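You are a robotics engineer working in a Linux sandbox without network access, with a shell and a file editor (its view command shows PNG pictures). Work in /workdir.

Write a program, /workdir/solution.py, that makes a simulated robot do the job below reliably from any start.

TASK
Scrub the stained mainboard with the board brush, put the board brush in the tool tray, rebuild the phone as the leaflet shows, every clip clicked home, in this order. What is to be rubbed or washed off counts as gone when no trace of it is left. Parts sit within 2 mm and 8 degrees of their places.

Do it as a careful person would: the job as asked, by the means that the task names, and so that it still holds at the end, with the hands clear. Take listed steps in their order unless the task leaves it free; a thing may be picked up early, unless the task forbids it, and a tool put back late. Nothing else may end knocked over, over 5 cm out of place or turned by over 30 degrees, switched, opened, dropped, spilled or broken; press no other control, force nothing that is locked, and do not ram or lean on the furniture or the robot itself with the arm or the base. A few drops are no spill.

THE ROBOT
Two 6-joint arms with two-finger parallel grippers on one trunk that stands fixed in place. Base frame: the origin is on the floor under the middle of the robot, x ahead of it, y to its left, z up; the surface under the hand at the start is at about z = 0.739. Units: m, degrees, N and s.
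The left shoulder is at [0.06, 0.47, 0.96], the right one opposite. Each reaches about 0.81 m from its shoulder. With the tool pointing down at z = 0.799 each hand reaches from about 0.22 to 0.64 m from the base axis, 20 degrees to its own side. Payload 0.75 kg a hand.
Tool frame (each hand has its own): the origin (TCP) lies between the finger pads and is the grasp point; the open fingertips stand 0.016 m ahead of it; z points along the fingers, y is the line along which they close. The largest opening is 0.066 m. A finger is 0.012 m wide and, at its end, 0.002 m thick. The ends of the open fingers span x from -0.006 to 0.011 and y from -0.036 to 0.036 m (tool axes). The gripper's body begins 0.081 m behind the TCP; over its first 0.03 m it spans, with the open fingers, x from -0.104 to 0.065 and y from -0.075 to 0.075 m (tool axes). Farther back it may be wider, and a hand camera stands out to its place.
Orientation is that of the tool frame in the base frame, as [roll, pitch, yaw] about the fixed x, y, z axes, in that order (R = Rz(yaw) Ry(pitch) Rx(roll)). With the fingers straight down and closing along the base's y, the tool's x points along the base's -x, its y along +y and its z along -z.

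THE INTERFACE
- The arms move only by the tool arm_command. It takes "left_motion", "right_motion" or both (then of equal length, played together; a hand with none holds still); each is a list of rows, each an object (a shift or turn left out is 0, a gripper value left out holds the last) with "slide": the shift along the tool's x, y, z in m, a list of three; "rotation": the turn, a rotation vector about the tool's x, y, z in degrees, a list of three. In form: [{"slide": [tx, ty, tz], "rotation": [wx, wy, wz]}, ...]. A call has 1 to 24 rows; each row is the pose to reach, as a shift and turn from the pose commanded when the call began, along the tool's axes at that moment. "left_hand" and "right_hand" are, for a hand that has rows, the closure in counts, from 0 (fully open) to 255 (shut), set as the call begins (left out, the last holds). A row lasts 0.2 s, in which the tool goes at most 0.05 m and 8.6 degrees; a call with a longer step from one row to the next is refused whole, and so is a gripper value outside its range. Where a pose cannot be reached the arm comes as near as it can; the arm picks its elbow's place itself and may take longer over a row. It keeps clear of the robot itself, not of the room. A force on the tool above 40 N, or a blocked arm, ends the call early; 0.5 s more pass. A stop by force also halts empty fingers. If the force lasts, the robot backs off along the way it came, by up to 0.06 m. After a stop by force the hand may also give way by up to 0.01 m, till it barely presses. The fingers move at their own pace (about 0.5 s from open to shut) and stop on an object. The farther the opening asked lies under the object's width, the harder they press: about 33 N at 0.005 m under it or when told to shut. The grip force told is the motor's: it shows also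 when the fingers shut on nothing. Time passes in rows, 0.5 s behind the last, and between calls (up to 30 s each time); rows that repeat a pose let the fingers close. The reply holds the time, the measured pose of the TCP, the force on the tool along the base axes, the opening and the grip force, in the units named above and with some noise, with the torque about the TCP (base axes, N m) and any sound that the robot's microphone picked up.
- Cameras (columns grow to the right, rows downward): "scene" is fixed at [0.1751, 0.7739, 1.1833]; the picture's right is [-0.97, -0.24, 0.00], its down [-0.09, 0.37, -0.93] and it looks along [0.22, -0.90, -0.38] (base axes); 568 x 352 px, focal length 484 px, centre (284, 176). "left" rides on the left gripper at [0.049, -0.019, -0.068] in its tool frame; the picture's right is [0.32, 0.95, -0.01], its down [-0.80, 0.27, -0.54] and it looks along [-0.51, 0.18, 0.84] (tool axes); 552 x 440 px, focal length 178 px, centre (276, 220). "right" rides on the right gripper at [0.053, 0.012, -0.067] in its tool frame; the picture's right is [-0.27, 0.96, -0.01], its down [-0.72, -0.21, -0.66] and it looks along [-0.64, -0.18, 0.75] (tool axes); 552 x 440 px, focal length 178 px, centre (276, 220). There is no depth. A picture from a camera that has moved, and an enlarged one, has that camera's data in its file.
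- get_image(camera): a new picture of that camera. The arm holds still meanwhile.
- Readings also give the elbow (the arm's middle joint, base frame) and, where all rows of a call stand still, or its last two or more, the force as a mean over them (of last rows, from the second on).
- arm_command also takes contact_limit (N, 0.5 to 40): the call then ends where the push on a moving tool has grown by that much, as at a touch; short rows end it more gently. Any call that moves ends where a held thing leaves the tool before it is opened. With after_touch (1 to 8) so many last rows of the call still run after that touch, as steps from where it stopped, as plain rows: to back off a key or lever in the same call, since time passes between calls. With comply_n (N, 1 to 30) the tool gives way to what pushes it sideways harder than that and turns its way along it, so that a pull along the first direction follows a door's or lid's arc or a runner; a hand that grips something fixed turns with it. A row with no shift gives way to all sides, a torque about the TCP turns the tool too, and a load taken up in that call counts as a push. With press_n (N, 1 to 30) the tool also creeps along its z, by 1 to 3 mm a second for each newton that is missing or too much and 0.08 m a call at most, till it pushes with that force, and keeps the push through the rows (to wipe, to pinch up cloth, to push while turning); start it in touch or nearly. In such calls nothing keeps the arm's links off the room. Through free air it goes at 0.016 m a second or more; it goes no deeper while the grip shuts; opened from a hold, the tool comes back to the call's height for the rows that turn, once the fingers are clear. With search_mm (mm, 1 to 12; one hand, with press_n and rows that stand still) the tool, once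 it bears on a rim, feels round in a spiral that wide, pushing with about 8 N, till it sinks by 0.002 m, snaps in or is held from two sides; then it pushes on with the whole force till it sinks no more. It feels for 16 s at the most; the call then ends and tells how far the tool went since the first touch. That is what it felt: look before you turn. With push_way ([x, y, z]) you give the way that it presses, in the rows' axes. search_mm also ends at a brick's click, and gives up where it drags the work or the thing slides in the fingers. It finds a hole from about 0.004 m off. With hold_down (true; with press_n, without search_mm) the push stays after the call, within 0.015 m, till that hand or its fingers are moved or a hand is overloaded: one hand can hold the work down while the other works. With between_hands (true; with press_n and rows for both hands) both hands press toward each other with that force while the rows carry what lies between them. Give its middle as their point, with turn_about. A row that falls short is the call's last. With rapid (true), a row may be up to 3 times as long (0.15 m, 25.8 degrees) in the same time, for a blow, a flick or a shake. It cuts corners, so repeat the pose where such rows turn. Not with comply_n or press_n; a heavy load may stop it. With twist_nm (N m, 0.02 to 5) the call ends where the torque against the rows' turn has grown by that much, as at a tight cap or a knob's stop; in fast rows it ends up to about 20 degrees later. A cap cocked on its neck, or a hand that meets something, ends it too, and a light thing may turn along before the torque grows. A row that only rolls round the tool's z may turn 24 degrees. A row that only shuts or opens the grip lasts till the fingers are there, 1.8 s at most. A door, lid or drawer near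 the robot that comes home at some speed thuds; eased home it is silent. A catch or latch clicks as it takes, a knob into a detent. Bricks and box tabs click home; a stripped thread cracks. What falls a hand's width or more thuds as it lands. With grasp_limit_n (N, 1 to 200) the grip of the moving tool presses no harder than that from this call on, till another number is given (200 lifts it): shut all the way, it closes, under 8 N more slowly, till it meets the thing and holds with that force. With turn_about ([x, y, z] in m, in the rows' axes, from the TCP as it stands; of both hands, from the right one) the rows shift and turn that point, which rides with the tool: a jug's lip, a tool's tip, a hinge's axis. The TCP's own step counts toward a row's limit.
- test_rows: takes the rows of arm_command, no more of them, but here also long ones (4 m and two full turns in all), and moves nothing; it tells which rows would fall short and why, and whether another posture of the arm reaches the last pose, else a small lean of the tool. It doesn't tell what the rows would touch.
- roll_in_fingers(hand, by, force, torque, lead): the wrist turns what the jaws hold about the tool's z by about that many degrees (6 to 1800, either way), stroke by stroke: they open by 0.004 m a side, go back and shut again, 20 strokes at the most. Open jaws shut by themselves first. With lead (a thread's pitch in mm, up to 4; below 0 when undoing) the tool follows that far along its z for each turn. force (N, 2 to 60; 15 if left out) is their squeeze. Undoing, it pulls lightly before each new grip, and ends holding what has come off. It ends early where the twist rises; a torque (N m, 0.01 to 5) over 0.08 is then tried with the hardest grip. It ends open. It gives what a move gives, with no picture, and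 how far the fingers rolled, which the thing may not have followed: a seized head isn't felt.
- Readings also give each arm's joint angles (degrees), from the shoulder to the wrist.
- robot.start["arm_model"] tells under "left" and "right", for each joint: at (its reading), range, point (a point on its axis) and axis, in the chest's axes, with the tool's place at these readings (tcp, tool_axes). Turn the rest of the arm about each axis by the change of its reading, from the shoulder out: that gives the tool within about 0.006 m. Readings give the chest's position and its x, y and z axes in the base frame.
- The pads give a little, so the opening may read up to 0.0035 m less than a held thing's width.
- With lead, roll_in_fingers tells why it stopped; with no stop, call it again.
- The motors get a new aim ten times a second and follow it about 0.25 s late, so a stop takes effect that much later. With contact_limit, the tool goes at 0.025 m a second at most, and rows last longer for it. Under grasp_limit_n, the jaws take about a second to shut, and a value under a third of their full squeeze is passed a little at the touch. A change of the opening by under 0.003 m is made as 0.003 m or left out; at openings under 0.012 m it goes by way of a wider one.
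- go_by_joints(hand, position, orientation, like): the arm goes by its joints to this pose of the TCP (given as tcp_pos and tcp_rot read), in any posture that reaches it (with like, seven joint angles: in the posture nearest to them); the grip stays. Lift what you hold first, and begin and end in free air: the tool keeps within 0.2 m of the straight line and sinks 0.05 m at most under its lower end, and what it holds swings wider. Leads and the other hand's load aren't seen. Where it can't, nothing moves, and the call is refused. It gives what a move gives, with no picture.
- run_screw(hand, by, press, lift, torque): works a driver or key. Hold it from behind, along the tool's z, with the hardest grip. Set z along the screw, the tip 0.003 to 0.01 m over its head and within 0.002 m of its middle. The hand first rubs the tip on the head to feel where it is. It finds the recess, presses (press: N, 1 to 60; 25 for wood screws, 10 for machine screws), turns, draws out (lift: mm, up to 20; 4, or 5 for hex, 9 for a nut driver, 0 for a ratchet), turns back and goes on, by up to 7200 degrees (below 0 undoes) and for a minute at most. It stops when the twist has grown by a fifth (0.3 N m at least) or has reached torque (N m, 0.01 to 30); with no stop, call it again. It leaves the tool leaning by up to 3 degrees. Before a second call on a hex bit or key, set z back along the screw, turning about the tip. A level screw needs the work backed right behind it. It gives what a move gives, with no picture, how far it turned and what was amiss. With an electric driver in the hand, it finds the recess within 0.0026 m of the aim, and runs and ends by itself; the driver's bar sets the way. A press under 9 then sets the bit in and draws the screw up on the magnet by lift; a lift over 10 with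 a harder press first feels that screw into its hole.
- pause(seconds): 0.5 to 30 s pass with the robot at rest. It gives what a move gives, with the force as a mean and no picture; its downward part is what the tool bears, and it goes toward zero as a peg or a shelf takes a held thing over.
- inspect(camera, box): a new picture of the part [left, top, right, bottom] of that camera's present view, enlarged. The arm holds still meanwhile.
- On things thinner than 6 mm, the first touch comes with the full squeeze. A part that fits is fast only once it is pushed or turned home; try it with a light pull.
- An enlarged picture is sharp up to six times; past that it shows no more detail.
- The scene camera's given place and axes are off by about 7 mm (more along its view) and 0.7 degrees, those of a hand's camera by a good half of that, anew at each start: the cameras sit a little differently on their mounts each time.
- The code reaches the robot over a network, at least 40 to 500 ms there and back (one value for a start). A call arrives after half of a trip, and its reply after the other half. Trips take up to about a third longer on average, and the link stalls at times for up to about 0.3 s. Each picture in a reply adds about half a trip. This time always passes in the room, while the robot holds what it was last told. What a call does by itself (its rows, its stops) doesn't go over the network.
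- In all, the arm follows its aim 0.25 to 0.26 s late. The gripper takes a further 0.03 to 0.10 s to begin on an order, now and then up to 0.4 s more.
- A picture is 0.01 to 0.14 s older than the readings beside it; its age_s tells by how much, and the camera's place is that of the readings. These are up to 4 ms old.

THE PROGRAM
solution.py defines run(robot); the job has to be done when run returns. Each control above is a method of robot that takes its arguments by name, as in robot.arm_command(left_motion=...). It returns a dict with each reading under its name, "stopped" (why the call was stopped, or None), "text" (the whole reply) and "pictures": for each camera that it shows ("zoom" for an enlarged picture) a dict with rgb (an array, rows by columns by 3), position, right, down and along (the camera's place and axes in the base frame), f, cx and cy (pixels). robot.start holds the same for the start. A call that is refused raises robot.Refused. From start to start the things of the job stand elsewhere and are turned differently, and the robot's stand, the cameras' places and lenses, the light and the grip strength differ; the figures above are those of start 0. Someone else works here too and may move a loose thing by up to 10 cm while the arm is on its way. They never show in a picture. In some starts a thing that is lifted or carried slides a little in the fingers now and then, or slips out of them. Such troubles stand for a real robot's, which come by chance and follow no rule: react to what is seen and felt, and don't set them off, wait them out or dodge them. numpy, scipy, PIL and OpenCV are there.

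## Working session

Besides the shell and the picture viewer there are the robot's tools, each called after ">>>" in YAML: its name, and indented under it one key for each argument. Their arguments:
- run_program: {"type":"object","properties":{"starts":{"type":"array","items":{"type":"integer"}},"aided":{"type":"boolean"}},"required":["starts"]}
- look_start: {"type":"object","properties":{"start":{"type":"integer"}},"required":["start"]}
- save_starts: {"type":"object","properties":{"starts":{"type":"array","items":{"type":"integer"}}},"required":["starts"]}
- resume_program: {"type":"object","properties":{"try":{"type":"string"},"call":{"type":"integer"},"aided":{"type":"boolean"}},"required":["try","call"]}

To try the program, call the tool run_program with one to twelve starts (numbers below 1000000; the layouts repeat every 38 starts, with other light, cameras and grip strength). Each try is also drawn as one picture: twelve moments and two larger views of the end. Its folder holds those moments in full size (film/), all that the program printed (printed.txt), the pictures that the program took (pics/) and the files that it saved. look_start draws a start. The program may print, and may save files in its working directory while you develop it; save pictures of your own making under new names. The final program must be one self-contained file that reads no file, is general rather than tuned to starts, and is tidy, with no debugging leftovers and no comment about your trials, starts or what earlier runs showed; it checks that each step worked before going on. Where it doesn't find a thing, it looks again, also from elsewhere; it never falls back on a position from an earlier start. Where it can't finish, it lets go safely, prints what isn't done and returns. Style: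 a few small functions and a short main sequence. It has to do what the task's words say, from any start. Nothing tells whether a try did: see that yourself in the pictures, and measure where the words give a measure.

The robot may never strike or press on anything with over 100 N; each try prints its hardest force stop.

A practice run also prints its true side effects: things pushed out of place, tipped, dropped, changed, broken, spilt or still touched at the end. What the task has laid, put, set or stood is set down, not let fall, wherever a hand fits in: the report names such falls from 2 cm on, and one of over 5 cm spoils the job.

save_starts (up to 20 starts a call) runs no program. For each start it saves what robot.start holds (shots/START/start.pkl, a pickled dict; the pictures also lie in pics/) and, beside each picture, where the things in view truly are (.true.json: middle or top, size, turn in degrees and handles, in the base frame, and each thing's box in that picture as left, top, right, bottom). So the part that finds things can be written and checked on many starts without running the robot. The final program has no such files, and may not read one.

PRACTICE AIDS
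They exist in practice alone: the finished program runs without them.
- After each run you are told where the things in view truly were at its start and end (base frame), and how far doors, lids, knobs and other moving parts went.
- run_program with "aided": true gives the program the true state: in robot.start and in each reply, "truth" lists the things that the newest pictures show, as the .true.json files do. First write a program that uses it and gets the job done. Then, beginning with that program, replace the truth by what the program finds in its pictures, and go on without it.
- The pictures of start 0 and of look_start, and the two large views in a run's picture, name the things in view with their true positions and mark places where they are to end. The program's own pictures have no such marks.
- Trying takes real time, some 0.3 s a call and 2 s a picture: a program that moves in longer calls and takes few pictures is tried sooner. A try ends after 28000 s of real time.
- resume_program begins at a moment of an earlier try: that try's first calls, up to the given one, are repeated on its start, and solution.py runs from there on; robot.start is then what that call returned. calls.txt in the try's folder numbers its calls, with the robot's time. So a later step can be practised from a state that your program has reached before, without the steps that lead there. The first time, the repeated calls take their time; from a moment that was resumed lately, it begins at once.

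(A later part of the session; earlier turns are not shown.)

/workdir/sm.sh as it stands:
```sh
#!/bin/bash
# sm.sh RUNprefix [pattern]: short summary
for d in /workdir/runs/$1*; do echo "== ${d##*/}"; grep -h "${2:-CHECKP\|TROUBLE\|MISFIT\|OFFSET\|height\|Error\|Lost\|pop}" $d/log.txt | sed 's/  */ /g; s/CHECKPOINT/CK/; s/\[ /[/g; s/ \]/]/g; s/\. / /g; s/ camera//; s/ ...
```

```bash
cd /workdir && cat src/h_bench.py src/i_job.py
```

```text
# --------------------------------------------------------------- the bench

ROUGHLY = 21     # how far off a scan may place a thing
Finding = namedtuple("Finding", "score pose roll sights")


class Scan:
    """A sharp picture of a square of the table from high above, kept to be searched."""

    def __init__(self, arm, aim, height=290, turn=0):
        aim, self.half = np.r_[aim[:2], arm.belief.table + POST], 0.43 * (height + 85)
        travel(arm, overlook(arm, aim, height, turn), opening=66)
        self.plane = pose(aim - self.half / 5 * unit(arm.tool[:3, 0] * [1, 1, 0]))
        arm.snap()
        for corner in box(self.half, self.half):
            arm.snap(apply(self.plane, [*corner, 0]), 1.3 * self.half)
        self.view, eye = arm.sight()[0].flattened(inv(arm.eye) @ self.plane, self.half + 35, 0.7)
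        self.eye = arm.eye @ eye
        self.spots = self.survey(1.6).spots(8)
        DEBUG.scan(self, arm)

    def survey(self, cell):
        survey = Survey(self.view, inv(self.eye) @ self.plane, self.half + 30 * cell, cell)
        survey.background = TRAY_WHITE
        return survey

    def find(self, thing):
        """Where a thing may lie, as (likeness, pose)."""
        shape, lies = thing.shape, thing.lies(1.6)
        if shape.radius < 12:
            found = [max((Survey(self.view, spot, 16, 0.7, shade).find(shape, yaws, 1, attitude)[0]
                          for attitude, yaws in lies[:2] for shade in (1, 0.6)[:1 + thing.loose]), key=first)
                     for spot in self.spots]
        else:
            found = self.survey(np.clip(shape.radius / 30, 1.2, 2)).find(shape, lies[0][1], 2)
        return [(likeness, self.eye @ T) for likeness, T in found]


class Watch:
    """A sight of the table all along the way of a carry, to tell by later where a thing has got to."""

    def __init__(self, item, carry):
        self.item, self.arm, self.origin = item, carry.arm, item.middle
        self.ends = np.array([item.middle, apply(carry.end, TIP)])
        self.ends[:, 2] = carry.arm.belief.table + POST
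        self.before = self.look()

    def look(self):
        arm, middle, way = self.arm, self.ends.mean(0), self.ends[1] - self.ends[0]
        travel(arm, overlook(arm, middle, 260, wrap(heading(middle - SHOULDER[arm.side]) + 90 - heading(way), 180)), opening=66)
        arm.snap()
        for point in np.linspace(*self.ends, 1 + round(norm(way) / 150)):
            arm.snap(point, 280)
        return arm.sight()

    def changes(self):
        """Points at which something has come or gone, the thing's old place last."""
        radius, after = self.item.shape.radius, self.look()
        DEBUG.watch(self, after)
        points = changes(self.before, after, pose(self.ends.mean(0)), np.ptp(self.ends, axis=0).max() / 2 + 160, radius)
        return sorted(points[:4], key=lambda point: norm((point - self.origin)[:2]) < 3 + radius / 2)


def within_reach(point):
    return point[0] > 210 and min(norm((point - shoulder)[:2]) for shoulder in SHOULDER.values()) < 770


def candidates(scans, thing, passed):
    """Points where the scans suggest a thing, the likeliest first, but none near the points passed."""
    points = []
    for likeness, T in sorted((found for scan in scans for found in scan.find(thing)), key=first, reverse=True):
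        if within_reach(T[:3, 3]) and all(norm((T[:3, 3] - point)[:2]) > 12 for point in points + passed):
            points.append(apply(T, thing.shape.face * Z))
    return points


class Bench:
    """The two arms and what they know of the things before them."""

    def __init__(self, robot):
        self.belief = Belief(739)
        self.arms, self.arm = [Arm(robot, self.belief, side) for side in ("left", "right")], None
        self.phone, self.parts = Thing("phone frame", Shape(JIG_TOP + FRAME)), phone_parts()
        self.brush = Item("board brush", 1, HANDLE_GRIPS, 8, 5)
        self.brush.roughness = np.array([1.5, 0.7, 1.5, 8, 1, 0.7])
        self.brush.sides = {roll: Shape(prisms) for roll, prisms in BRUSH_SIDES.items()}
        self.fitted, self.scans, self.emptied, self.room, self.watch = list(FRAME), [], [], None, None
        self.post_yaw = None    # how the square posts under the small parts are turned

    @property
    def clicks(self):
        return sum(arm.clicks for arm in self.arms)

    def use(self, arm):
        """Make this the working arm, and take the other one out of its way."""
        if arm is not self.arm:
            if self.arm:
                self.arm.go(aloft(self.arm, self.arm.tool), in_reach(self.arm, aloft(self.arm, self.arm.tool, 130), 60))
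            self.arm = None
            for each in sorted(self.arms, key=lambda a: a is arm):
                each.swing(hand_pose([330, (0.6 if each is arm else 0.85) * SHOULDER[each.side][1], 930], 0))
            self.arm = arm
        return arm

    def arm_for(self, point):
        spans = [norm((point - SHOULDER[arm.side])[:2]) for arm in self.arms]
        return self.use(self.arm if self.arm and spans[self.arms.index(self.arm)] < 640 else self.arms[np.argmin(spans)])

    def find_phone(self, arm):
        for aim in ((440, -50), (420, -250), (420, 150)):
            for likeness, T in Scan(arm, aim).find(self.phone):
                DEBUG.say("phone?", likeness, as_vector(T))
                self.belief.put(self.phone, raised(T, self.belief.table + JIG - T[2, 3]), [30, 30, 0, .02, .02, 5])
                travel(arm, overlook(arm, T[:3, 3], 160))
                if look(arm, self.phone, least=0.55, within=40, yaws=np.add.outer([0, 180], [-6, -3, 0, 3, 6]).ravel()):
                    return
        raise Trouble("the phone frame is not to be seen")

    def view_fingers(self, arm):
        """Learn where the camera sits from its view of the fingers."""
        good = 0
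        for x, share in ((330, 0.32), (380, 0.6), (350, 0.1)):
            travel(arm, overlook(arm, np.r_[x, share * SHOULDER[arm.side][1], self.belief.table], 90))
            for opening in (33.13, 66, 8.02):
                arm.grip(opening)
                arm.fingers.shape = Fingers(opening - 0.1)
                for side in (-1, 1) if opening > 30 else (0,):
                    arm.snap(apply(arm.tool, TIP + [0, side * opening / 2, -5]), 45)
                good += arm.see(arm.fingers, 0.65) > 0
            if good > 1:
                return
        raise Trouble(f"the {arm.side} camera does not make out the fingers")

    def calibrate(self, arm):
        """Learn the errors of an arm's joints from views of the phone."""
        self.view_fingers(arm)
        good = 0
        for distance, turn, lean in 2 * [(120, 0, 10), (85, 70, 0), (65, -60, 15), (55, 0, 35), (60, 0, -10)]:
            travel(arm, overlook(arm, self.phone.pose[:3, 3], distance if good else 120, turn, lean), opening=66)
            for x in (-45, 45):
                arm.snap(apply(self.phone.pose, x * X), 120)
            good += arm.see(self.phone, 0.55, within=40) > 0
            if good == 5:
                return
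        raise Trouble(f"the {arm.side} camera does not make out the phone frame")

    def survey(self, turn=0):
        """Scans of the whole bench."""
        scans = []
        for arm in sorted(self.arms, key=lambda a: a is not self.arm):
            inner, outer = self.phone.pose[1, 3] + ([130, 380] if arm.side == "left" else [-110, -290])
            for aim in ((290, inner), (460, inner), (630, inner), (610, outer), (440, outer), (270, outer)):
                scans.append(Scan(self.use(arm), aim, turn=turn))
        return scans

    def get_bearings(self):
        for arm in self.arms:
            self.belief.loosen(arm.slot, self.belief.ARM_DOUBT)
        self.find_phone(self.use(self.arms[1]))
        for arm in self.arms[::-1]:
            self.calibrate(self.use(arm))
            arm.fence = self.phone.pose[1, 3] - 420
            DEBUG.say("cal", self.belief.state[arm.slot], self.belief.table, as_vector(self.phone.pose))
        self.scans = self.survey()
        self.stops(self.brush)

    # finding things

    def surface(self, points):
        """How high over the table the jig, or what is in the phone, comes up under these points."""
        points, shape = apply(inv(self.phone.pose), points), self.phone.shape
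        return (JIG + shape.tops[shape.label(points)].clip(0)) * (abs(points[..., :2]) < [97, 55]).all(-1)

    def unlikely(self, hull, doubt):
        """What speaks against a thing at these points: that it would stick in what is under it, or float over that."""
        surface = self.surface(hull)
        gap = np.percentile(hull[:, 2] - self.belief.table - surface, 10)
        return 0.06 * max(0, -gap - doubt, gap - doubt - (2 if surface.all() else JIG))

    def landing(self, eye, point):
        """Where a small thing that an eye sees in line with a point lies: on the jig, or else down by the trays."""
        high, low = (eye + (point - eye) * (self.belief.table + height - eye[2]) / (point - eye)[2]
                     for height in (JIG + 7, TRAY + 2))
        return high if self.surface(high) else low

    def leads(self, item):
        """Where to look for an item: lists of points, the score that it takes there, and how far off they may be."""
        passed = []
        if item.pose is None:
            passed += candidates(self.scans, item, self.emptied)[:5]
            yield passed, 1.1, ROUGHLY
        else:
            last = np.r_[item.middle[:2], max(item.middle[2], self.belief.table + self.surface(item.middle) + 2)]
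            yield [last], 1.1, 20
            if self.watch and self.watch.item is item:
                self.use(self.watch.arm)
                item.traces += [self.landing(self.arm.eye[:3, 3], point) for point in self.watch.changes()]
                self.watch = None
            yield item.traces, 0.8, 5 + item.shape.radius / 3
            for turn in (0, 70):
                yield candidates([Scan(self.arm_for(last), last, 240, turn)], item, [])[:3], 1.1, ROUGHLY
            yield [last], 0.75, 20
        item.loose = True
        for turn in (25, -25):
            scans = self.survey(turn)
            best = candidates(scans, item, [])[:2]
            points = best + candidates(scans, item, passed + best)[:6]
            passed = passed + points
            yield points, 1.05, ROUGHLY

    def sights(self, item, point, height, turn=0):
        """Two sights of a point, from either side."""
        arm, sights = self.arm_for(point), []
        for side in (-17, 17):
            travel(arm, viewpoint(arm, overlook(arm, point, height, turn), point, side), opening=66)
            arm.snap(point, 2 * item.shape.radius + 65)
            if item.small and self.surface(point) and height < 100:
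                look(arm, self.phone, within=4)
            sights.append(arm.sight())
        return sights

    def make_out(self, item, sights, point, within):
        """The best fit of an item near a point, on whichever side it may lie."""
        doubt, findings = norm(sights[0][1][:3, 3] - point) / 45, []
        for roll in item.sides if item.loose else [0]:
            item.shape = item.sides[roll]
            findings.append(Finding(*recognise(item, sights, point, within, lambda hull: self.unlikely(hull, doubt)), roll, sights))
        return max(findings, key=first)

    def inspect(self, item, point, within):
        """Look closely for an item near a point: first from high up if that is a rough one, and all round if in doubt."""
        height = 45 + item.shape.radius
        if within == ROUGHLY:
            found = self.make_out(item, self.sights(item, point, 280), point, within)
            DEBUG.inspected(self, item, point, 280, found)
            if found.score < 0.8:
                return found._replace(score=0)
            point = apply(found.pose, item.shape.face * Z)
        found = self.make_out(item, self.sights(item, point, height), point, within)
        DEBUG.inspected(self, item, point, height, found)
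        if item.shape.radius < SHORT and 0.6 < found.score < 1.3 + 0.15 * (tilt(found.pose) > 20):
            found = self.make_out(item, found.sights + self.sights(item, point, height, 100), point, within)
            DEBUG.inspected(self, item, point, height, found)
            doubtful = item.small and within > 12 and found.score > (0.7 if tilt(found.pose) < 20 else 0.85)
            rivals = [part for part in self.parts if doubtful and part.small and part is not item]
            if any(self.make_out(rival, found.sights, found.pose[:3, 3], 3).score > found.score for rival in rivals):
                DEBUG.say("RIVAL")
                return found._replace(score=0)
        return found._replace(score=found.score - self.suspicion(item, found.pose))

    def suspicion(self, item, T):
        """What speaks against an item at a pose: fruitless grasps there, or other parts that it may be mistaken for."""
        letdowns = sum(norm(T[:2, 3] - place) < 5 for place in item.sightings)
        twin = any(norm((T - part.pose)[:3, 3]) < 4 for part in self.parts if part is not item and part.small and part.laid)
        decoy = tilt(T) > 150 and T[2, 3] - item.shape.face > self.belief.table + POST - 4     # an underside is plain
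        return 0.1 * min(letdowns, 2) + 0.5 * (twin and item.small) + 0.35 * decoy

    def search(self, item):
        """The first convincing finding of an item, or else the best of all."""
        findings = []
        for points, least, within in self.leads(item):
            findings.append(Finding(0, None, 0, []))
            for point in points:
                if findings[-1].score < least + 0.2 and within_reach(point):
                    findings[-1] = max(findings[-1], self.inspect(item, point, within), key=first)
            if findings[-1].score > least:
                return findings[-1]
        return max(findings, key=first)

    def locate(self, item):
        """Find an item and measure how it lies."""
        score, T, item.roll, sights = self.search(item)
        if score < 0.7:
            raise Lost(f"the {item.name} is nowhere to be seen")
        item.shape = item.sides[item.roll]
        slope = min(np.ptp(apply(T, item.shape.corners())[:, 2]) - 1, T[2, 3] - self.belief.table)
        flat = tilt(T) < 20 and slope < item.shape.radius / 20
        self.belief.put(item, level(T) if flat else T, [1.5, 1.5, 1.5, *[0.2 if flat else 3] * 2, 2])
        item.clutter = Clutter(item, sights)
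        self.emptied.append(item.middle)

    def find_tool_tray(self):
        """The pose of the floor of the long green tray, and its length and width."""
        for shift in ((-170, -170), (-170, -270), (-170, -50), (-70, -170), (-170, 150), (0, -300)):
            aim = np.maximum(self.phone.pose[:3, 3] + [*shift, 0], [280, -np.inf, 0])
            scan = Scan(self.arm_for(aim), aim, 330, heading(aim - SHOULDER[self.arm.side]))
            red, green, blue = cv2.split(np.log(scan.survey(1).image))
            for least in (0.04, 0.09, 0.14, 0.2):
                mask = cv2.morphologyEx(np.uint8(green > np.maximum(red, blue) + least), cv2.MORPH_OPEN, np.ones((3, 3)))
                for contour in cv2.findContours(mask, cv2.RETR_EXTERNAL, cv2.CHAIN_APPROX_SIMPLE)[0]:
                    centre, size, yaw = cv2.minAreaRect(contour)
                    if 195 < max(size) < 280 and 50 < min(size) < 85 and cv2.contourArea(contour) > 0.9 * np.prod(size):
                        centre = apply(scan.plane, [*np.subtract(centre, len(mask) / 2), TRAY - POST])
                        DEBUG.say("tray", centre, np.round(size), round(yaw), least)
                        return pose(centre, (yaw + 90 * (size[1] > size[0])) * Z), np.array([max(size), min(size)])
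        raise Lost("the tool tray is nowhere to be seen")

    def stops(self, item):
        """Level poses of an item on bare table, which is told by the colour around the jig."""
        if not self.arm.load:
            aim = self.phone.pose[:3, 3] * [0.75, 0.4, 0]
            scan = Scan(self.arm, aim, 330, heading(aim - SHOULDER[self.arm.side]))
            survey = scan.survey(3)
            hue = np.log(cv2.GaussianBlur(survey.image, (0, 0), 0.7)) @ [[1, 0, 0], [-1, 1, 0.25], [0, -1, 0]]
            self.grid = np.diag([1 / 3, 1 / 3, 1, 1]) @ pose(np.full(3, 1.5 * len(hue))) @ inv(scan.plane)
            rim = self.cells(apply(self.phone.pose, np.c_[disc(2) * [135, 95], np.zeros(32)]), hue)
            bare = norm(hue - np.median(hue[rim][survey.shown[rim]], 0), axis=2) < 0.13
            bare = np.uint8(bare & survey.shown & ((features(survey.image)[..., 2:] ** 2).sum(2) < 0.3))
            if item.pose is not None and apply(item.pose, item.shape.corners())[:, 2].max() < self.belief.table + 3:
                own = apply(item.pose, item.shape.corners() + 11 * np.sign(item.shape.corners()))
                cv2.fillPoly(bare, [np.int32(apply(self.grid, own)[:, :2])], 1)
            self.room = 3 * np.subtract(*(cv2.distanceTransform(mask, cv2.DIST_L2, 3) for mask in (bare, 1 - bare)))
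            DEBUG.room(survey.image, self.room)
        random, corners = np.random.default_rng(len(self.emptied)), item.shape.corners()
        spots = random.uniform([230, -260, self.belief.table], [self.phone.pose[0, 3] + 30, 260, self.belief.table], (4000, 3))
        spots = spots[np.argsort(-self.room[self.cells(spots, self.room)].clip(0, 30), kind="stable")[:400]]
        places = np.array([pose(spot, yaw * Z) for spot in spots for yaw in np.arange(random.uniform(0, 15), 360 / item.fold, 15)])
        outline = np.concatenate([np.linspace(corners, np.roll(corners, k, 0), 10) for k in (1, 2)]).reshape(-1, 3)
        room = self.room[self.cells(spread(places, outline), self.room)].min(1)
        return random.permutation(places[room >= min(14, np.sort(room)[-60 - 60 * item.stops_made:][0])])[:240]

    def cells(self, points, image):
        cells = apply(self.grid, points).astype(int).clip(0, len(image) - 1)
        return cells[..., 1], cells[..., 0]


# ----------------------------------------------------------------- the job

TRIES = 20
MISHAPS = Trouble, ValueError, IndexError, cv2.error     # the last three come of pictures that show too little


def take(bench, item, goals):
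    """Get an item that has been located into a hand that can bring it to one of the goals. Gives that carry."""
    for _ in range(10):
        item.sightings.append(item.pose[:2, 3])
        carry, direct = plan_leg(bench, item, goals)
        if carry.arm is None:
            raise Trouble(f"no arm can carry the {item.name} to its place")
        DEBUG.say("plan", item.name, carry.arm.side, "direct" if direct else "STOP", np.round(hand_angles(carry.start)),
                  np.round(hand_angles(carry.end)), carry.width, "cost %.1f" % carry.cost)
        bench.use(carry.arm)
        bench.watch = Watch(item, carry)
        if pick(item, carry, bench.phone) and direct:
            check_load(carry.arm)
            return carry
        if direct:
            raise Trouble(f"the {item.name} sits askew in the fingers")
        set_down(carry.arm, carry.end, bench.belief.table)
        bench.locate(item)
    raise Trouble(f"the {item.name} does not come to lie the right way")


def recover(bench):
    """After a step that failed: get the working hand empty and into free air."""
    arm = bench.arm
    if arm is None:
        return
    item = arm.load
    if item and arm.opening > 2 and "left the tool" not in str(arm.reply["stopped"]):
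        item.laid = False
        arm.rise(8)
        arm.swing(in_reach(arm, aloft(arm, arm.tool), 30))
        ends = bench.stops(item) @ inv(level(item.place)) @ arm.tool
        cost = effort(bench, ends)[bench.arms.index(arm)]
        for k in np.argsort(cost)[:np.isfinite(cost).sum()]:
            if route(arm, arm.tool, aloft(arm, ends[k])):
                return set_down(arm, ends[k], bench.belief.table)
    if item:
        arm.load = None
        bench.belief.put(item, raised(item.place, bench.belief.table + TRAY - item.foot), np.full(6, 10))
    arm.grip(min(66, arm.opening + 6))
    arm.rise(max(10, bench.belief.table + 60 - arm.tip[2]), pace=8)
    arm.swing(in_reach(arm, raised(arm.tool, 10), 30))


def persist(bench, step, *arguments):
    """Try a step till it works."""
    for attempt in range(TRIES):
        try:
            if attempt:
                recover(bench)
            return step(bench, *arguments)
        except MISHAPS as trouble:
            DEBUG.trouble(trouble)
            if attempt == TRIES - 1:
                raise


def take_brush(bench, brush, spot):
    """Get the brush into a hand that can bring its bristles to the pose spot. One that lies on its back is tipped over."""
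    bench.locate(brush)
    roll = brush.roll
    brush.grips, brush.waist = [SCRUBBING_GRIPS[roll]], 8 if roll else 11
    if roll in BRISTLES:
        carry = take(bench, brush, [spot @ inv(BRISTLES[roll])])
        if brush.roll == roll:
            return carry
    else:
        carry = take(bench, brush, raised(bench.stops(brush), 10) @ spin(48 * X))
        set_down(carry.arm, carry.end, bench.belief.table)
    raise Trouble(f"the {brush.name} has rolled over")


def stains(arm, board, T):
    """Look at the board past the brush from two sides. Gives the points of it that are browner than its own colours."""
    points, grid = [], np.dstack(np.meshgrid(*2 * [np.arange(-33, 33, 0.5)]))
    labels = np.array([board.shape.label(grid + shift) for shift in disc(2)[::4]])
    arm.belief.loosen(board.slot, [1, 1, 0, 0, 0, 1])
    for side in (-30, 30):
        travel(arm, viewpoint(arm, T, apply(board.pose, BOARD_MIDDLE), side))
        if not look(arm, board, within=8, hiding=[arm.load]):
            continue
        image, shown = top_view(arm.view, board.seen @ pose(2.5 * Z), 33, 0.5)
        bare, metal = (shown & np.isin(labels, kinds).all(0) for kinds in ([1], [2, 3]))
        if bare.sum() > 3000 and metal.any():
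            redness = image[bare, 0] / image[bare, 2]
            teal = np.median(image[bare][redness < np.percentile(redness, 33)], 0)
            brown = bare * (image @ unit(np.cross(teal, np.median(image[metal], 0)))) / norm(teal)
            points.append(grid[percentile_filter(brown, 35, 7) > 0.02])
    DEBUG.say("stains", [len(p) for p in points])
    if not points:
        raise Trouble(f"the {board.name} is not where it was")
    return np.concatenate(points)


def scrub(bench, board):
    """Brush the board till no stain shows and then once more, and lay the brush back."""
    bench.locate(board)
    if bench.post_yaw is None:
        bench.post_yaw = heading(board.pose[:, 0])
    middle = apply(board.pose, BOARD_MIDDLE)
    yaw = heading(min((middle - shoulder for shoulder in SHOULDER.values()), key=norm))
    carry = take_brush(bench, bench.brush, pose(middle, yaw * Z))
    for _ in range(6):
        left = stains(carry.arm, board, carry.end)
        spot = np.r_[np.mean([*left, BOARD_MIDDLE[:2]], 0), BOARD_MIDDLE[2]]
        rub(carry.arm, pose(apply(board.pose, spot), yaw * Z))
        if not len(left):
            return set_down(carry.arm, carry.start, bench.belief.table)
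    raise Trouble(f"the stain does not come off the {board.name}")


def stow(bench, brush):
    """Put the brush in the tool tray."""
    brush.grips, brush.waist = HANDLE_GRIPS, 8
    tray, _ = bench.find_tool_tray()
    bench.locate(brush)
    carry = take(bench, brush, [tray @ pose(y * Y, yaw * Z) for y in (-5, 0, 5) for yaw in (0, 180)])
    set_down(carry.arm, carry.end, tray[2, 3])
    tray, size = bench.find_tool_tray()
    bench.locate(brush)
    corners = apply(inv(tray) @ brush.pose, brush.shape.corners())
    if (abs(corners[:, :2]) > size / 2).any() or corners[:, 2].mean() > 10:
        raise Trouble(f"the {brush.name} does not lie in the tool tray")


def lay_finger_on(bench, part):
    """Touch a part in the phone. Gives how much higher it feels than it will be when it is home."""
    arm, T, opening = plan_touch(bench, part)
    aim = tied(T, bench.phone)
    examine(bench.use(arm), bench.phone, T, [part], spare=2)
    height = touch(arm, aim(), opening)
    DEBUG.say("touch", arm.side, arm.tip - apply(aim(), TIP), "height %.2f" % height)
    return height


def settle(bench, part):
    """Slide a part that lies about its seat into it and press it, till it looks right and has clicked or lies low."""
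    radius, pressed, slips = part.shape.radius, False, 0
    for attempt in range(9):
        clicked = part.clip and bench.clicks > part.clicks_before
        if clicked and not part.thin:
            return
        error = misfit(bench.arm, bench.phone, part)
        if error is None or slips == 2:
            part.laid = clicked
            raise Trouble(f"the {part.name} is not at its seat")
        askew = max(norm(error[:2]) / 1.15, norm(error[3:5]) / (2 + 60 / radius), abs(error[5]) / 4)
        if clicked and askew < 1.5 + 0.1 * attempt:
            return
        if askew > 3 + radius / 8:
            break
        height = lay_finger_on(bench, part)
        arm, home = bench.arm, not part.clip and max(askew, height / (0.45 + radius / 100)) < 1 + attempt / 12
        if height < -1.5:
            home, slips = False, slips + 1
        elif not home and (askew > 1 or pressed and (norm(error[:2]) > 0.5 or not part.clip)):
            way = part.pose[:3, :2] @ (np.radians([error[4], -error[3]]) * radius / 2 - error[:2])
            arm.drag(unit(way * [1, 1, 0]) * (norm(error[:2]) + (0 if part.thin and part.clip else 0.7)), -error[5])
            pressed = False
        elif not home:
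            press(arm, 30 if part.clip else 20 if part.small else 10)
            pressed = True
        arm.rise(12, pace=5)
        if home:
            return
    part.stuck = not (part.clip and bench.clicks > part.clicks_before)
    raise Trouble(f"the {part.name} does not go home")


def install(bench, part):
    """Put a part in the phone. One that lies about its seat already is only taken out if it is stuck there."""
    phone = bench.phone
    phone.shape = Shape(JIG_TOP * part.broad + bench.fitted)
    if part.clicks_before is None:
        part.clicks_before = bench.clicks
    if not part.laid:
        bench.locate(part)
    if part.stuck or not part.laid:
        part.stuck = False
        carry = take(bench, part, [phone.pose @ T for T in part.ways_in])
        lay_in(carry.arm, phone, part.ways_in[carry.goal])
    settle(bench, part)
    part.loose = False
    bench.fitted += moved(part.shape.prisms, part.nearest_seat(inv(phone.pose) @ part.pose))


def steps(bench):
    """The job, as what each step is called, its function and what that is about."""
    board = next(part for part in bench.parts if "mainboard" in part.name)
    return ([("looking over the bench", Bench.get_bearings), (f"scrubbing the {board.name}", scrub, board),
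             (f"putting away the {bench.brush.name}", stow, bench.brush)]
            + [(f"fitting the {part.name}", install, part) for part in bench.parts])


def run(robot):
    bench = Bench(robot)
    to_do = steps(bench)
    try:
        while to_do:
            persist(bench, *to_do[0][1:])
            to_do.pop(0)
        print("The job is done.")
    except (Lost, *MISHAPS) as mishap:
        print(f"Giving up, as {mishap}. Not done: {', '.join(step[0] for step in to_do)}.")
    with suppress(*MISHAPS):
        persist(bench, recover)
        bench.use(None)
```

```bash
cd /workdir && W=100 ./sm.sh 047 "TROUBLE" | sed 's/stopped in row . (\(left\|right\) hand): //' | cut -c1-75 | awk '/^==/{print;next}{k=$0; sub(/^\[[^]]*\] TROUBLE/,"",k); if(k==p){n++}else{if(n)print "   x" n+1; n=0; print $1,$2,k}; p=k}' | head -230
```

```text
== 047_start304
[327 504s]  the board brush gives way in the fingers
[821 1362s]  stopped in row 15 (left hand): the held thing left the 
[1900 2993s]  stopped in row 18 (right hand): the held thing left th
[1946 3060s]  the held thing left the tool; the commanded pose
== 047_start308
[537 773s]  the force on the tool passed its limit at 40 N (the
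[1064 1503s]  the wide does not go home
[1197 1675s]  the wide is not at its seat
[2856 3922s]  the back cover is not where it was
[2903 3976s]  the fingers missed the back cover
[2948 4028s]  the back cover is not where it was
[3004 4099s]  the fingers missed the back cover
[3048 4152s]  the back cover is not where it was
   x4
[3255 4398s]  the fingers missed the back cover
[3298 4448s]  the back cover is not where it was
   x2
[3388 4564s]  the fingers missed the back cover
[3431 4614s]  the back cover is not where it was
[3480 4679s]  the back cover does not come away freely
[3596 4830s]  the back cover is not where it was
[3642 4888s]  the back cover left the tool
   x3
[3850 5172s]  the held thing left the tool; the commanded pose 
== 047_start309
   x2
[320 356s]  the board brush is not where it was
[438 591s]  the board brush gives way in the fingers
[516 677s]  the fingers do not get round the board brush
[623 803s]  the fingers missed the board brush
   x3
[952 1253s]  the board brush gives way in the fingers
   x2
[1031 1388s]  stopped in row 12 (left hand): the held thing left the
[1094 1464s]  the board brush has rolled over
   x7
[1497 1977s]  the board brush gives way in the fingers
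   x2
[1648 2202s]  the board brush has rolled over
   x2
[2629 3407s]  the mainboard does not come away freely
   x2
[2716 3514s]  the held thing left the tool; the commanded pose 
[2772 3571s]  the fingers do not get round the mainboard
[2885 3742s]  the mainboard does not come away freely
   x2
[2976 3849s]  the held thing left the tool; the commanded pose 
[3068 3974s]  the mainboard does not come away freely
[3113 4025s]  the held thing left the tool; the commanded pose 
[3148 4067s]  the fingers missed the mainboard
[3188 4119s]  stopped in row 17 (left hand): the arm was blocked; th
[3191 4125s]  stopped in row 14 (left hand): the held thing left the
== 047_start311
[214 222s]  the board brush is not where it was
[274 290s]  the held thing left the tool; the commanded pose is
[331 359s]  the board brush is not where it was
[434 484s]  stopped in row 10 (left hand): the held thing left the t
[515 622s]  stopped in row 23 (left hand): the held thing left the t
[614 744s]  the board brush is not where it was
[740 916s]  arm_command was refused: row 1 steps farther than a row 
[806 998s]  the board brush has rolled over
   x7
[1230 1496s]  the board brush is not where it was
[1293 1566s]  the fingers do not get round the board brush
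[1328 1610s]  the board brush is not where it was
[1639 2098s]  the selfie has swung round in the fingers
[1696 2171s]  the held thing left the tool; the commanded pose
[1915 2596s]  the fingers do not get round the selfie
[1954 2683s]  the selfie is not where it was
[2011 2782s]  the force on the tool passed its limit at 40 N (t
   x5
[2314 3306s]  the fingers do not get round the selfie
[2347 3382s]  the selfie is not where it was
   x4
[2525 3729s]  the fingers do not get round the selfie
[2579 3824s]  the force on the tool passed its limit at 40 N (t
   x3
[2781 4161s]  the fingers do not get round the selfie
[2838 4261s]  the force on the tool passed its limit at 40 N (t
== 047_start314
[278 299s]  the board brush is not where it was
[335 369s]  the fingers missed the board brush
[488 651s]  the board brush is not where it was
== 047_start316
[399 733s]  the board brush sits askew in the fingers
[660 1164s]  the selfie is not at its seat
[697 1248s]  no arm can carry the selfie to its place
   x19
[1156 2122s]  the fingers missed the earpiece
[1172 2144s]  no arm can carry the earpiece to its place
   x19
[1886 3511s]  the held thing left the tool; the commanded pose 
[1901 3538s]  the main does not go home
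[1992 3691s]  the fingers missed the main
[3355 5991s]  the fingerprint sensor has swung round in the fingers
== 047_start324
[1715 2832s]  stopped in row 15 (right hand): the held thing left th
[2294 3716s]  the back cover is not where it was
== 047_start325
== 047_start330
[210 213s]  the board brush is not where it was
== 047_start333
   x2
[700 967s]  the coin motor has swung round in the fingers
[1304 1777s]  the wide is not where it was
[1391 1886s]  the wide has swung round in the fingers
[1922 2514s]  the fingers do not get round the loudspeaker
[2686 3416s]  stopped in row 20 (right hand): the held thing left th
[2833 3599s]  the held thing left the tool; the commanded pose
== 047_start337
[207 220s]  the board brush is not where it was
[491 669s]  the fingers missed the selfie
[799 1043s]  the fingers do not get round the earpiece
[968 1250s]  stopped in row 24 (left hand): the held thing left the 
[1091 1391s]  the wide does not go home
[1830 2229s]  the held thing left the tool; the commanded pose
[1917 2343s]  the charging board is not at its seat
[1976 2504s]  the fingers missed the charging board
[2289 2969s]  stopped in row 10 (left hand): the held thing left the
[2328 3023s]  stopped in row 24 (left hand): the held thing left the
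[2509 3219s]  the held thing left the tool; the commanded pose 
   x2
[3032 3865s]  the link ribbon does not go home
[3077 3911s]  the fingers missed the link ribbon
   x17
[3808 4765s]  the fingers do not get round the link ribbon
[3937 4947s]  the fingers missed the board shield
[4278 5351s]  the fingerprint sensor is not at its seat
[4321 5401s]  the held thing left the tool; the commanded pose 
== 047_start340
[243 398s]  the board brush is not where it was
[1353 2844s]  the wide is not where it was
```

```bash
cd /workdir && W=170 ./sh.sh 047 330 150 275; cat sh.sh; cat src/z_debug.py | head -120
```

```text
[169] CHECKPOINT 0 mainboard cpu 23
[178] INSPECT 18 mainboard h280 score 1.34 like 2 [413.2 173.7 14.] off 1 tilt 1 yaw -93 true [416 174.] 0 -94.0
[184] INSPECT 19 mainboard h88 score 1.37 like 2 [412.8 174.3 14.2] off 1 tilt 0 yaw -94 true [416 174.] 0 -94.0
[190] INSPECT 20 board brush h280 score 1.43 like 2 [299.8 -33.2 -1.1] off 3 tilt 2 yaw -89 true [303 -33.] 0 -89.0
[196] INSPECT 21 board brush h134 score 1.37 like 2 [300.9 -32.9 -0.8] off 1 tilt 6 yaw -89 true [303 -33.] 0 -89.0
[196] plan board brush left direct [-89 20 0.] [-40 17 0.] 10.2 cost 1.1
[206] fit 22 l board brush q 0.67 s 1.1 [0.64 -1 1.3 -2.92 -0.72 0.62]
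[210] fit 23 l board brush q 0.01 s 0.4 [0.77 0.25 0.38 -0.47 -0.07 -0.01]
[210] TROUBLE the board brush is not where it was
[219] INSPECT 24 mainboard h88 score 1.39 like 2 [412.7 174.4 14.4] off 0 tilt 0 yaw -94 true [416 174.] 0 -94.0
[225] INSPECT 25 board brush h134 score 0.64 like 2 [281.4 -49 1.] off 25 tilt 0 yaw 92 true [282 29.] 0 -89.0
[231] CHANGES [8.05]
[237] INSPECT 26 board brush h134 score 1.33 like 2 [279.3 29.9 -0.2] off 20 tilt 2 yaw -89 true [282 29.] 0 -89.0
[237] plan board brush left direct [-89 0 0.] [-40 -3 -0.] 10.2 cost 1.6
[246] fit 27 l board brush q 0.62 s 1.4 [0.69 1.72 1.56 1.57 -1.08 0.68]
[250] fit 28 l board brush q 0.55 s 1.3 [1.03 1.24 -0.38 7.15 -0.01 -0.65]
[254] fit 29 l board brush q 0.67 s 1.5 [0.5 0.58 -1.62 0.81 -1.12 -0.72]
[258] fit 30 l board brush q 0.63 s 1.5 [0.63 1.09 -1.61 1.54 -0.93 -0.61]
[261] before [-0.19 -0.21 -0.22 0.04 -0.17 -0.19] low 6.38 [2.3 -5.2 -1.]
[262] SHUT board brush 9.7 of 10.2
[264] fit 31 l board brush held q 0.65 s 2.2 [0.89 2.1 -2.82 6.95 -1.5 -0.14]
[265] rose 20.5
[267] load 0.73 0.77
[267] fit 32 l board brush held q 0.73 s 1.5 [0.23 0.88 -2.34 3.65 -1.46 -0.35]
[271] fit 33 l mainboard q 0.72 s 0.9 [-0.37 0.45 0.73 0.28 0.02 0.13]
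[274] fit 34 l mainboard q 0.76 s 1.1 [0.23 -0.56 0.02 -0.12 0.12 0.07]
[274] stains [1856, 1689]
#!/bin/bash
# sh.sh RUNPREFIX START from to [pattern-to-drop]: log lines between calls
awk -v a=$3 -v b=$4 '{n=substr($1,2)+0; if (substr($1,1,1)=="[" && n>=a && n<=b) print}' /workdir/runs/$1_start$2/log.txt | grep -v "${5:-steer\|  rub\|   drag}" | sed 's/ sd \[.*//; s/  */ /g; s/\[ /[/g; s/ \]/]/g; s/\. / /g; s/ camera//; s/stained //; s/ [0-9]*s\]/]/; s/ pic [0-9]*//' | cut -c1-${W:-140}


import pickle, time, re, os
np.set_printoptions(precision=2, suppress=True, linewidth=200)


def draw_fit(view, shape, T, T0=None, size=300, label=''):
    P = shape.edges(inv(T)[:3, 3])[0]
    C = apply(T, P); P = P[view.clear(C)]; C = apply(T, P)
    best = None
    for f, c, im in view.pictures:
        u = C[:, :2] / C[:, 2:] * f + c
        ok = ((u > 0) & (u < im.shape[1::-1])).all(1)
        if best is None or ok.sum() * f > best[0]: best = (ok.sum() * f, f, c, im, u[ok])
    _, f, c, im, u = best
    lo, hi = (u.min(0), u.max(0)) if len(u) else (np.zeros(2), np.array(im.shape[1::-1]))
    w = min(max((hi - lo).max() * 1.15 + 40, 60), 552); k = size / w; o = (lo + hi) / 2 - w / 2
    out = cv2.warpAffine(np.uint8(255 * ((im[..., ::-1] - 12).clip(0, 255) / 255) ** .75), np.c_[np.eye(2) * k, -o * k], (size, size), flags=cv2.INTER_CUBIC)
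    for TT, col, st in ((T0, (0, 0, 255), 4), (T, (0, 255, 0), 1)):
        if TT is None: continue
        C = apply(TT, P[::st])
        for x, y in np.round((C[:, :2] / C[:, 2:] * f + c - o) * k).astype(int):
            if 0 <= x < size and 0 <= y < size: out[y, x] = col
    cv2.putText(out, label, (2, 11), 0, .38, (0, 0, 0), 3); cv2.putText(out, label, (2, 11), 0, .38, (0, 255, 255), 1)
    return out


class DEBUG:
    n = 0; npic = 0; calls = 0; log = None; txt = None

    @classmethod
    def keep(c, *a):
        if c.log is None or c.log.tell() > 3.5e7: c.log = open('log%05d.pkl' % c.npic, 'wb')
        pickle.dump(a, c.log); c.log.flush()

    @classmethod
    def say(c, *a):
        if c.txt is None: c.txt = open('log.txt', 'w')
        print('[%d %ds]' % (c.calls, getattr(c, 'time', 0)), *a, file=c.txt, flush=True)

    @classmethod
    def trouble(c, t):
        import traceback
        c.say('TROUBLE', t if isinstance(t, Trouble) else traceback.format_exc()[-700:])

    @classmethod
    def picture(c, arm, p):
        c.npic += 1
        arm.view.ids = getattr(arm.view, 'ids', []) + [c.npic]
        c.keep('pic', c.npic, p['f'], p['cx'], p['cy'], cv2.imencode('.jpg', p['rgb'][..., ::-1], [cv2.IMWRITE_JPEG_QUALITY, 95])[1], arm.side, arm.q, arm.eye, arm.mount, arm.opening, arm.belief.table, arm.belief.state[arm.slot])

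    @classmethod
    def fit(c, arm, view, thing, T, S, move, quality, surprise):
        c.n += 1
        c.say('  fit', c.n, 'pic', c.npic, arm.side[0], thing.name, 'held' if thing.hand else '', 'q %.2f s %.1f' % (quality, surprise), move, 'sd', np.sqrt(np.diag(S)))
        im = draw_fit(view, thing.shape, T @ nudge(move), T, label='%d %s q%.2f s%.1f' % (c.n, thing.name, quality, surprise))
        c.keep('fit', c.n, thing.name, view.ids, view.screens, T, S, move, quality, surprise, cv2.imencode('.png', im)[1], arm.side, arm.q, bool(thing.hand))

    @classmethod
    def guess(c, thing, likeness, qualities, T):
        c.guesses = getattr(c, 'guesses', [])[-20:] + [(round(float(likeness), 2), np.array(qualities), round(tilt(T)), T[:3, 3])]

    @classmethod
    def scan(c, scan, arm):
        c.keep('scan', c.calls, arm.view.ids, arm.view.screens, arm.eye, scan.plane, scan.half)

    @classmethod
    def room(c, image, room):
        im = np.uint8((image[..., ::-1] - 12).clip(0, 255)); im[room <= 0, 1] //= 2; im[room > 25, 0] = 255
        cv2.imwrite('room%d.png' % c.calls, im.transpose(1, 0, 2)[::-1, ::-1])

    @classmethod
    def watch(c, w, after):
        t = c.truth.get(w.item.name)
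        c.keep('watch', c.calls, w.item.name, [(v.ids, v.screens, e) for v, e in (w.before, after)], w.ends, w.origin, t)

    @classmethod
    def changes(c, then, now, change, merit, peaks):
        im = [np.uint8((np.exp(a[..., ::-1]) - 12).clip(0, 255)) for a in (then, now)] + [np.uint8(np.dstack([(change * 500).clip(0, 255)] * 3))]
        order = peaks[np.argsort(-merit[tuple(peaks.T)])][:5]
        for k, (y, x) in enumerate(order): cv2.putText(im[2], '%d %.2f' % (k, merit[y, x]), (int(x) + 8, int(y)), 0, .45, (0, 255, 255))
        cv2.imwrite('change%d.png' % c.calls, np.hstack(im)); c.say('CHANGES', merit[tuple(order.T)] * 100)

    @classmethod
    def tpose(c, n):
        t = c.truth[n]; return pose(np.r_[t['centre'][:2], t['foot_top_z'][0]] * 1000, t['yaw'] * Z)

    @classmethod
    def rel(c, n):
        if n not in c.truth: return ()
        return np.round(as_vector(inv(c.tpose('phone frame')) @ c.tpose(n))[[0, 1, 2, 5]], 1), 'tilt', c.truth[n]['tilt']

    @classmethod
    def inspected(c, bench, item, point, height, found):
        c.n += 1; t = c.truth.get(item.name); score, T, roll, sights = found; item.shape = item.sides[roll]
        c.say('INSPECT', c.n, item.name + (' roll %d' % roll if roll else ''), 'h%d' % height, 'score %.2f' % score, 'like', len(sights), np.round(T[:3, 3] - bench.belief.table * Z, 1), 'off %.0f' % norm((T[:3, 3] - point)[:2]), 'tilt %.0f yaw %.0f' % (tilt(T), heading(T[:, 0])),
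              *(('true', np.round(np.array(t['centre'][:2]) * 1000), t['tilt'], t['yaw']) if t else ()))
        im = [draw_fit(v, item.shape, inv(e) @ T, None, 150, '%d %s %.2f' % (c.n, item.name[:12], score)) for v, e in sights]
        im += [0 * im[0]] * (4 - len(im)); im = np.vstack([np.hstack(im[:2]), np.hstack(im[2:])])
        c.keep('fit', c.n, item.name, [v.ids for v, e in sights], [v.screens for v, e in sights], [e for v, e in sights], point, T, score, 0, cv2.imencode('.png', im)[1], bench.arm.side, bench.arm.q, 'inspect', t, c.truth.get('phone frame'), bench.phone.pose, bench.belief.table)

    @classmethod
    def misfit(c, arm, part, seat, sights, quality, T, colour=0):
        c.n += 1
        c.say('MISFIT', c.n, part.name, 'q %.2f c %.2f' % (quality, colour), np.round(as_vector(inv(pose(seat[:3, 3])) @ T @ inv(seat) @ pose(seat[:3, 3])), 1), *c.rel(part.name))
        im = [draw_fit(v, part.shape, inv(e) @ T, inv(e) @ seat, 150, '%d %s %.2f' % (c.n, part.name[:12], quality)) for v, e in sights]
        im = np.vstack([np.hstack(im[:2]), np.hstack([im[2], 0 * im[2]])])
        c.keep('fit', c.n, part.name, [v.ids for v, e in sights], [v.screens for v, e in sights], [e for v, e in sights], seat, T, quality, 0, cv2.imencode('.png', im)[1], arm.side, arm.q, 'misfit')

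    @classmethod
    def move(c, arm):
        r = arm.reply
        c.keep('move', c.calls, arm.side, arm.command, arm.q, arm.force, arm.tool, r['time_s'], r[arm.side + '_moment'], arm.opening, arm.squeeze); c.time = r['time_s']
        extra = [l for l in r['text'].split('\n') if not re.match(r'(time_s|left_|right_|chest|stops so far|left joints allow|right joints allow)', l) and l.strip()]
        if r['stopped'] or extra: c.say('  TEXT', extra)

    @classmethod
    def steer(c, arm, attempt, miss, n):
        if attempt == 0: c.trail = []
        u = spin(heading(arm.tip - SHOULDER[arm.side]) * Z)[:3, :3]
```

```bash
cd /workdir && W=150 ./sh.sh 047 311 190 830 "steer\|  rub\|   drag\|mainboard\|CHANGES" | cut -c1-135 | grep -v " fit [0-9]* l board brush q 0.[4-9]"
```

```text
[190] INSPECT 20 board brush h280 score 1.43 like 2 [303.2 69 -2.] off 0 tilt 2 yaw -95 true [303 71.] 0 -95.0
[196] INSPECT 21 board brush h134 score 1.45 like 2 [302.7 69.7 -1.1] off 1 tilt 1 yaw -95 true [303 71.] 0 -95.0
[196] plan board brush left direct [-95 0 0.] [-31 -3 -0.] 10.2 cost 0.7
[210] fit 23 l board brush q 0.39 s 2.3 [4.39 1.06 1.31 -0.35 0.67 -1.59]
[214] fit 24 l board brush q 0.00 s 10.2 [2.81 -0.17 -13.84 -57.74 1.86 -0.01]
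[214] TROUBLE the board brush is not where it was
[229] INSPECT 26 board brush h134 score 0.88 like 2 [311.6 51.9 -3.3] off 20 tilt 2 yaw 85 true [305 -24.] 0 -95.0
[241] INSPECT 27 board brush h134 score 0.86 like 2 [304 -24.5 -0.3] off 50 tilt 3 yaw -95 true [305 -24.] 0 -95.0
[241] plan board brush left direct [-95 20 0.] [-31 17 0.] 10.2 cost 2.2
[267] before [1.25 -0.45 0.03 -0.25 -0.34 -0.03] low 5.71 [0.6 -1.2 -2.6]
[268] SHUT board brush 9.5 of 10.2
[270] fit 32 l board brush held q 0.66 s 3.6 [1.78 4.49 -0.1 18.49 -0.15 0.59]
[271] rose 22.3
[273] load 0.73 0.73
[273] fit 33 l board brush held q 0.73 s 1.8 [0.68 1.42 -0.95 9.52 0.67 0.26]
[274] TEXT ['stopped in row 6 (left hand): the held thing left the tool; the commanded pose is now the measured one']
[274] TROUBLE stopped in row 6 (left hand): the held thing left the tool; the commanded pose is now the measured one
[290] INSPECT 35 board brush roll -90 h134 score 0.83 like 2 [345.4 -22.6 1.4] off 37 tilt 9 yaw -96 true [350 -31.] 90 -87.0
[302] INSPECT 36 board brush roll 90 h134 score 1.50 like 2 [347.8 -31.3 1.4] off 33 tilt 5 yaw -87 true [350 -31.] 90 -87.0
[309] plan board brush left direct [-87 20 0.] [-27 14 -38.] 6 cost 6.6
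[323] fit 38 l board brush q 0.39 s 2.9 [-0.02 1.19 -0.41 13.09 2.12 -1.14]
[331] fit 40 l board brush q 0.00 s 7.6 [-1.5 -2.35 4.55 18.35 6.57 2.27]
[331] TROUBLE the board brush is not where it was
[346] INSPECT 42 board brush roll 90 h134 score 1.37 like 2 [347.3 -32 -1.5] off 2 tilt 6 yaw -87 true [350 -31.] 90 -87.0
[353] plan board brush right STOP [-267 0 0.] [-266 0 0.] 6 cost 6.8
[364] fit 43 r board brush q 0.52 s 2.4 [0.89 2.26 3.14 13.82 0.01 -0.3]
[368] fit 44 r board brush q 0.53 s 1.5 [-0.12 0.06 0.68 5.88 1.11 0.54]
[372] fit 45 r board brush q 0.69 s 2.3 [-0.87 0.43 -0.97 2.48 2.3 -0.07]
[377] fit 46 r board brush q 0.69 s 2.1 [0.36 0.43 0.07 3.74 2.04 -0.02]
[379] before [0.44 0.66 -2.01 0.15 -0.37 -0.19] low 5.22 [1.1 2.4 -2.4]
[380] SHUT board brush 4.9 of 6.0
[381] fit 47 r board brush held q 0.68 s 1.6 [-0.84 -1.43 0.16 3.66 2.04 1.32]
[382] rose 19.9
[394] INSPECT 48 board brush roll 90 h134 score 1.33 like 2 [309.9 28.3 0.8] off 1 tilt 3 yaw -86 true [311 31.] 90 -85.0
[401] plan board brush left direct [-86 0 0.] [-27 -6 -38.] 6 cost 5.9
[428] before [0.95 -1.23 0.71 -0.34 -1.25 0.8] low 2.67 [0.4 -1.2 -1.6]
[429] SHUT board brush 4.9 of 6.0
[430] fit 53 l board brush held q 0.79 s 3.2 [-2.67 -1.7 2.35 15.08 4.25 2.72]
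[431] rose 18.7
[433] load 0.80 0.81
[433] fit 54 l board brush held q 0.80 s 2.2 [-1.2 -0.97 1.92 3.25 2.58 0.66]
[434] TEXT ['stopped in row 10 (left hand): the held thing left the tool; the commanded pose is now the measured one']
[434] TROUBLE stopped in row 10 (left hand): the held thing left the tool; the commanded pose is now the measured one
[449] INSPECT 56 board brush roll 90 h134 score 1.37 like 2 [331.8 77.5 0.8] off 33 tilt 6 yaw -75 true [334 79.] 90 -75.0
[456] plan board brush left direct [-75 0 0.] [-27 -6 -38.] 6 cost 5.8
[482] before [0.16 0.01 -1.34 -0.53 -0.68 0.49] low 4.73 [4.9 -6.7 -3.2]
[483] SHUT board brush 5.3 of 6.0
[484] fit 61 l board brush held q 0.71 s 3.1 [1.08 -0.89 3.65 11.81 5.15 1.07]
[485] rose 19.7
[487] load 0.78 0.80
[487] fit 62 l board brush held q 0.78 s 2.0 [0.04 0.21 2.76 10.5 1.83 0.37]
[494] stains [1760]
[515] TEXT ['stopped in row 23 (left hand): the held thing left the tool; the commanded pose is now the measured one']
[515] TROUBLE stopped in row 23 (left hand): the held thing left the tool; the commanded pose is now the measured one
[586] INSPECT 73 board brush roll 90 h134 score 1.32 like 2 [408.2 266.8 8.4] off 3 tilt 6 yaw -29 true [406 270.] 87 -28.0
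[593] plan board brush left direct [-29 0 0.] [-27 -7 -38.] 6 cost 6.6
[614] fit 77 l board brush q 0.01 s 7.5 [-0.03 6.91 4.69 11.32 4.58 -4.93]
[614] TROUBLE the board brush is not where it was
[687] INSPECT 86 board brush roll 90 h134 score 1.30 like 2 [415.1 272 8.5] off 9 tilt 11 yaw -38 true [411 278.] 87 -37.0
[694] plan board brush left direct [-39 -20 0.] [-28 -26 -38.] 6 cost 7.0
[716] before [0.39 0.09 1.06 -0.48 -0.72 0.42] low 18.99 [-0.2 -0.1 -0.8]
[717] SHUT board brush 3.8 of 6.0
[718] fit 91 l board brush held q 0.83 s 3.0 [-4.2 0.85 2.33 23.77 1 2.08]
[719] rose 20.0
[721] load 0.82 0.87
[721] fit 92 l board brush held q 0.82 s 1.5 [-1.38 0.33 1.96 8.71 0.15 -0.19]
[727] stains [841, 0]
[739] TEXT ['left hand out of reach, approached as far as the arm can: row 5 (row 5: joint 2 at its end (1 is at the shoulder); short b
[740] TROUBLE arm_command was refused: row 1 steps farther than a row can; nothing moved
[757] INSPECT 96 board brush roll 180 h134 score 1.29 like 2 [418.5 217.3 8.8] off 29 tilt 3 yaw -37 true [418 218.] 167 -36.0
[771] plan board brush left direct [-37 -5 0.] [-55 -5 48.] 13 cost 6.4
[794] before [-0.08 0.19 0.61 -0.29 -0.28 0.15] low 2.45 [-0.4 -0.5 -1.1]
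[795] SHUT board brush 12.3 of 13.0
[796] fit 101 l board brush held q 0.77 s 1.4 [1.12 0.52 -0.81 0.06 -2.79 0.69]
[797] rose 20.9
[799] load 0.74 0.75
[799] fit 102 l board brush held q 0.74 s 1.1 [1.81 -0.03 -0.31 -1.75 0.54 0.45]
[806] TROUBLE the board brush has rolled over
[821] INSPECT 104 board brush roll 180 h134 score 1.29 like 2 [331.1 64.8 -0.4] off 7 tilt 1 yaw -60 true [332 66.] 172 -59.0
```

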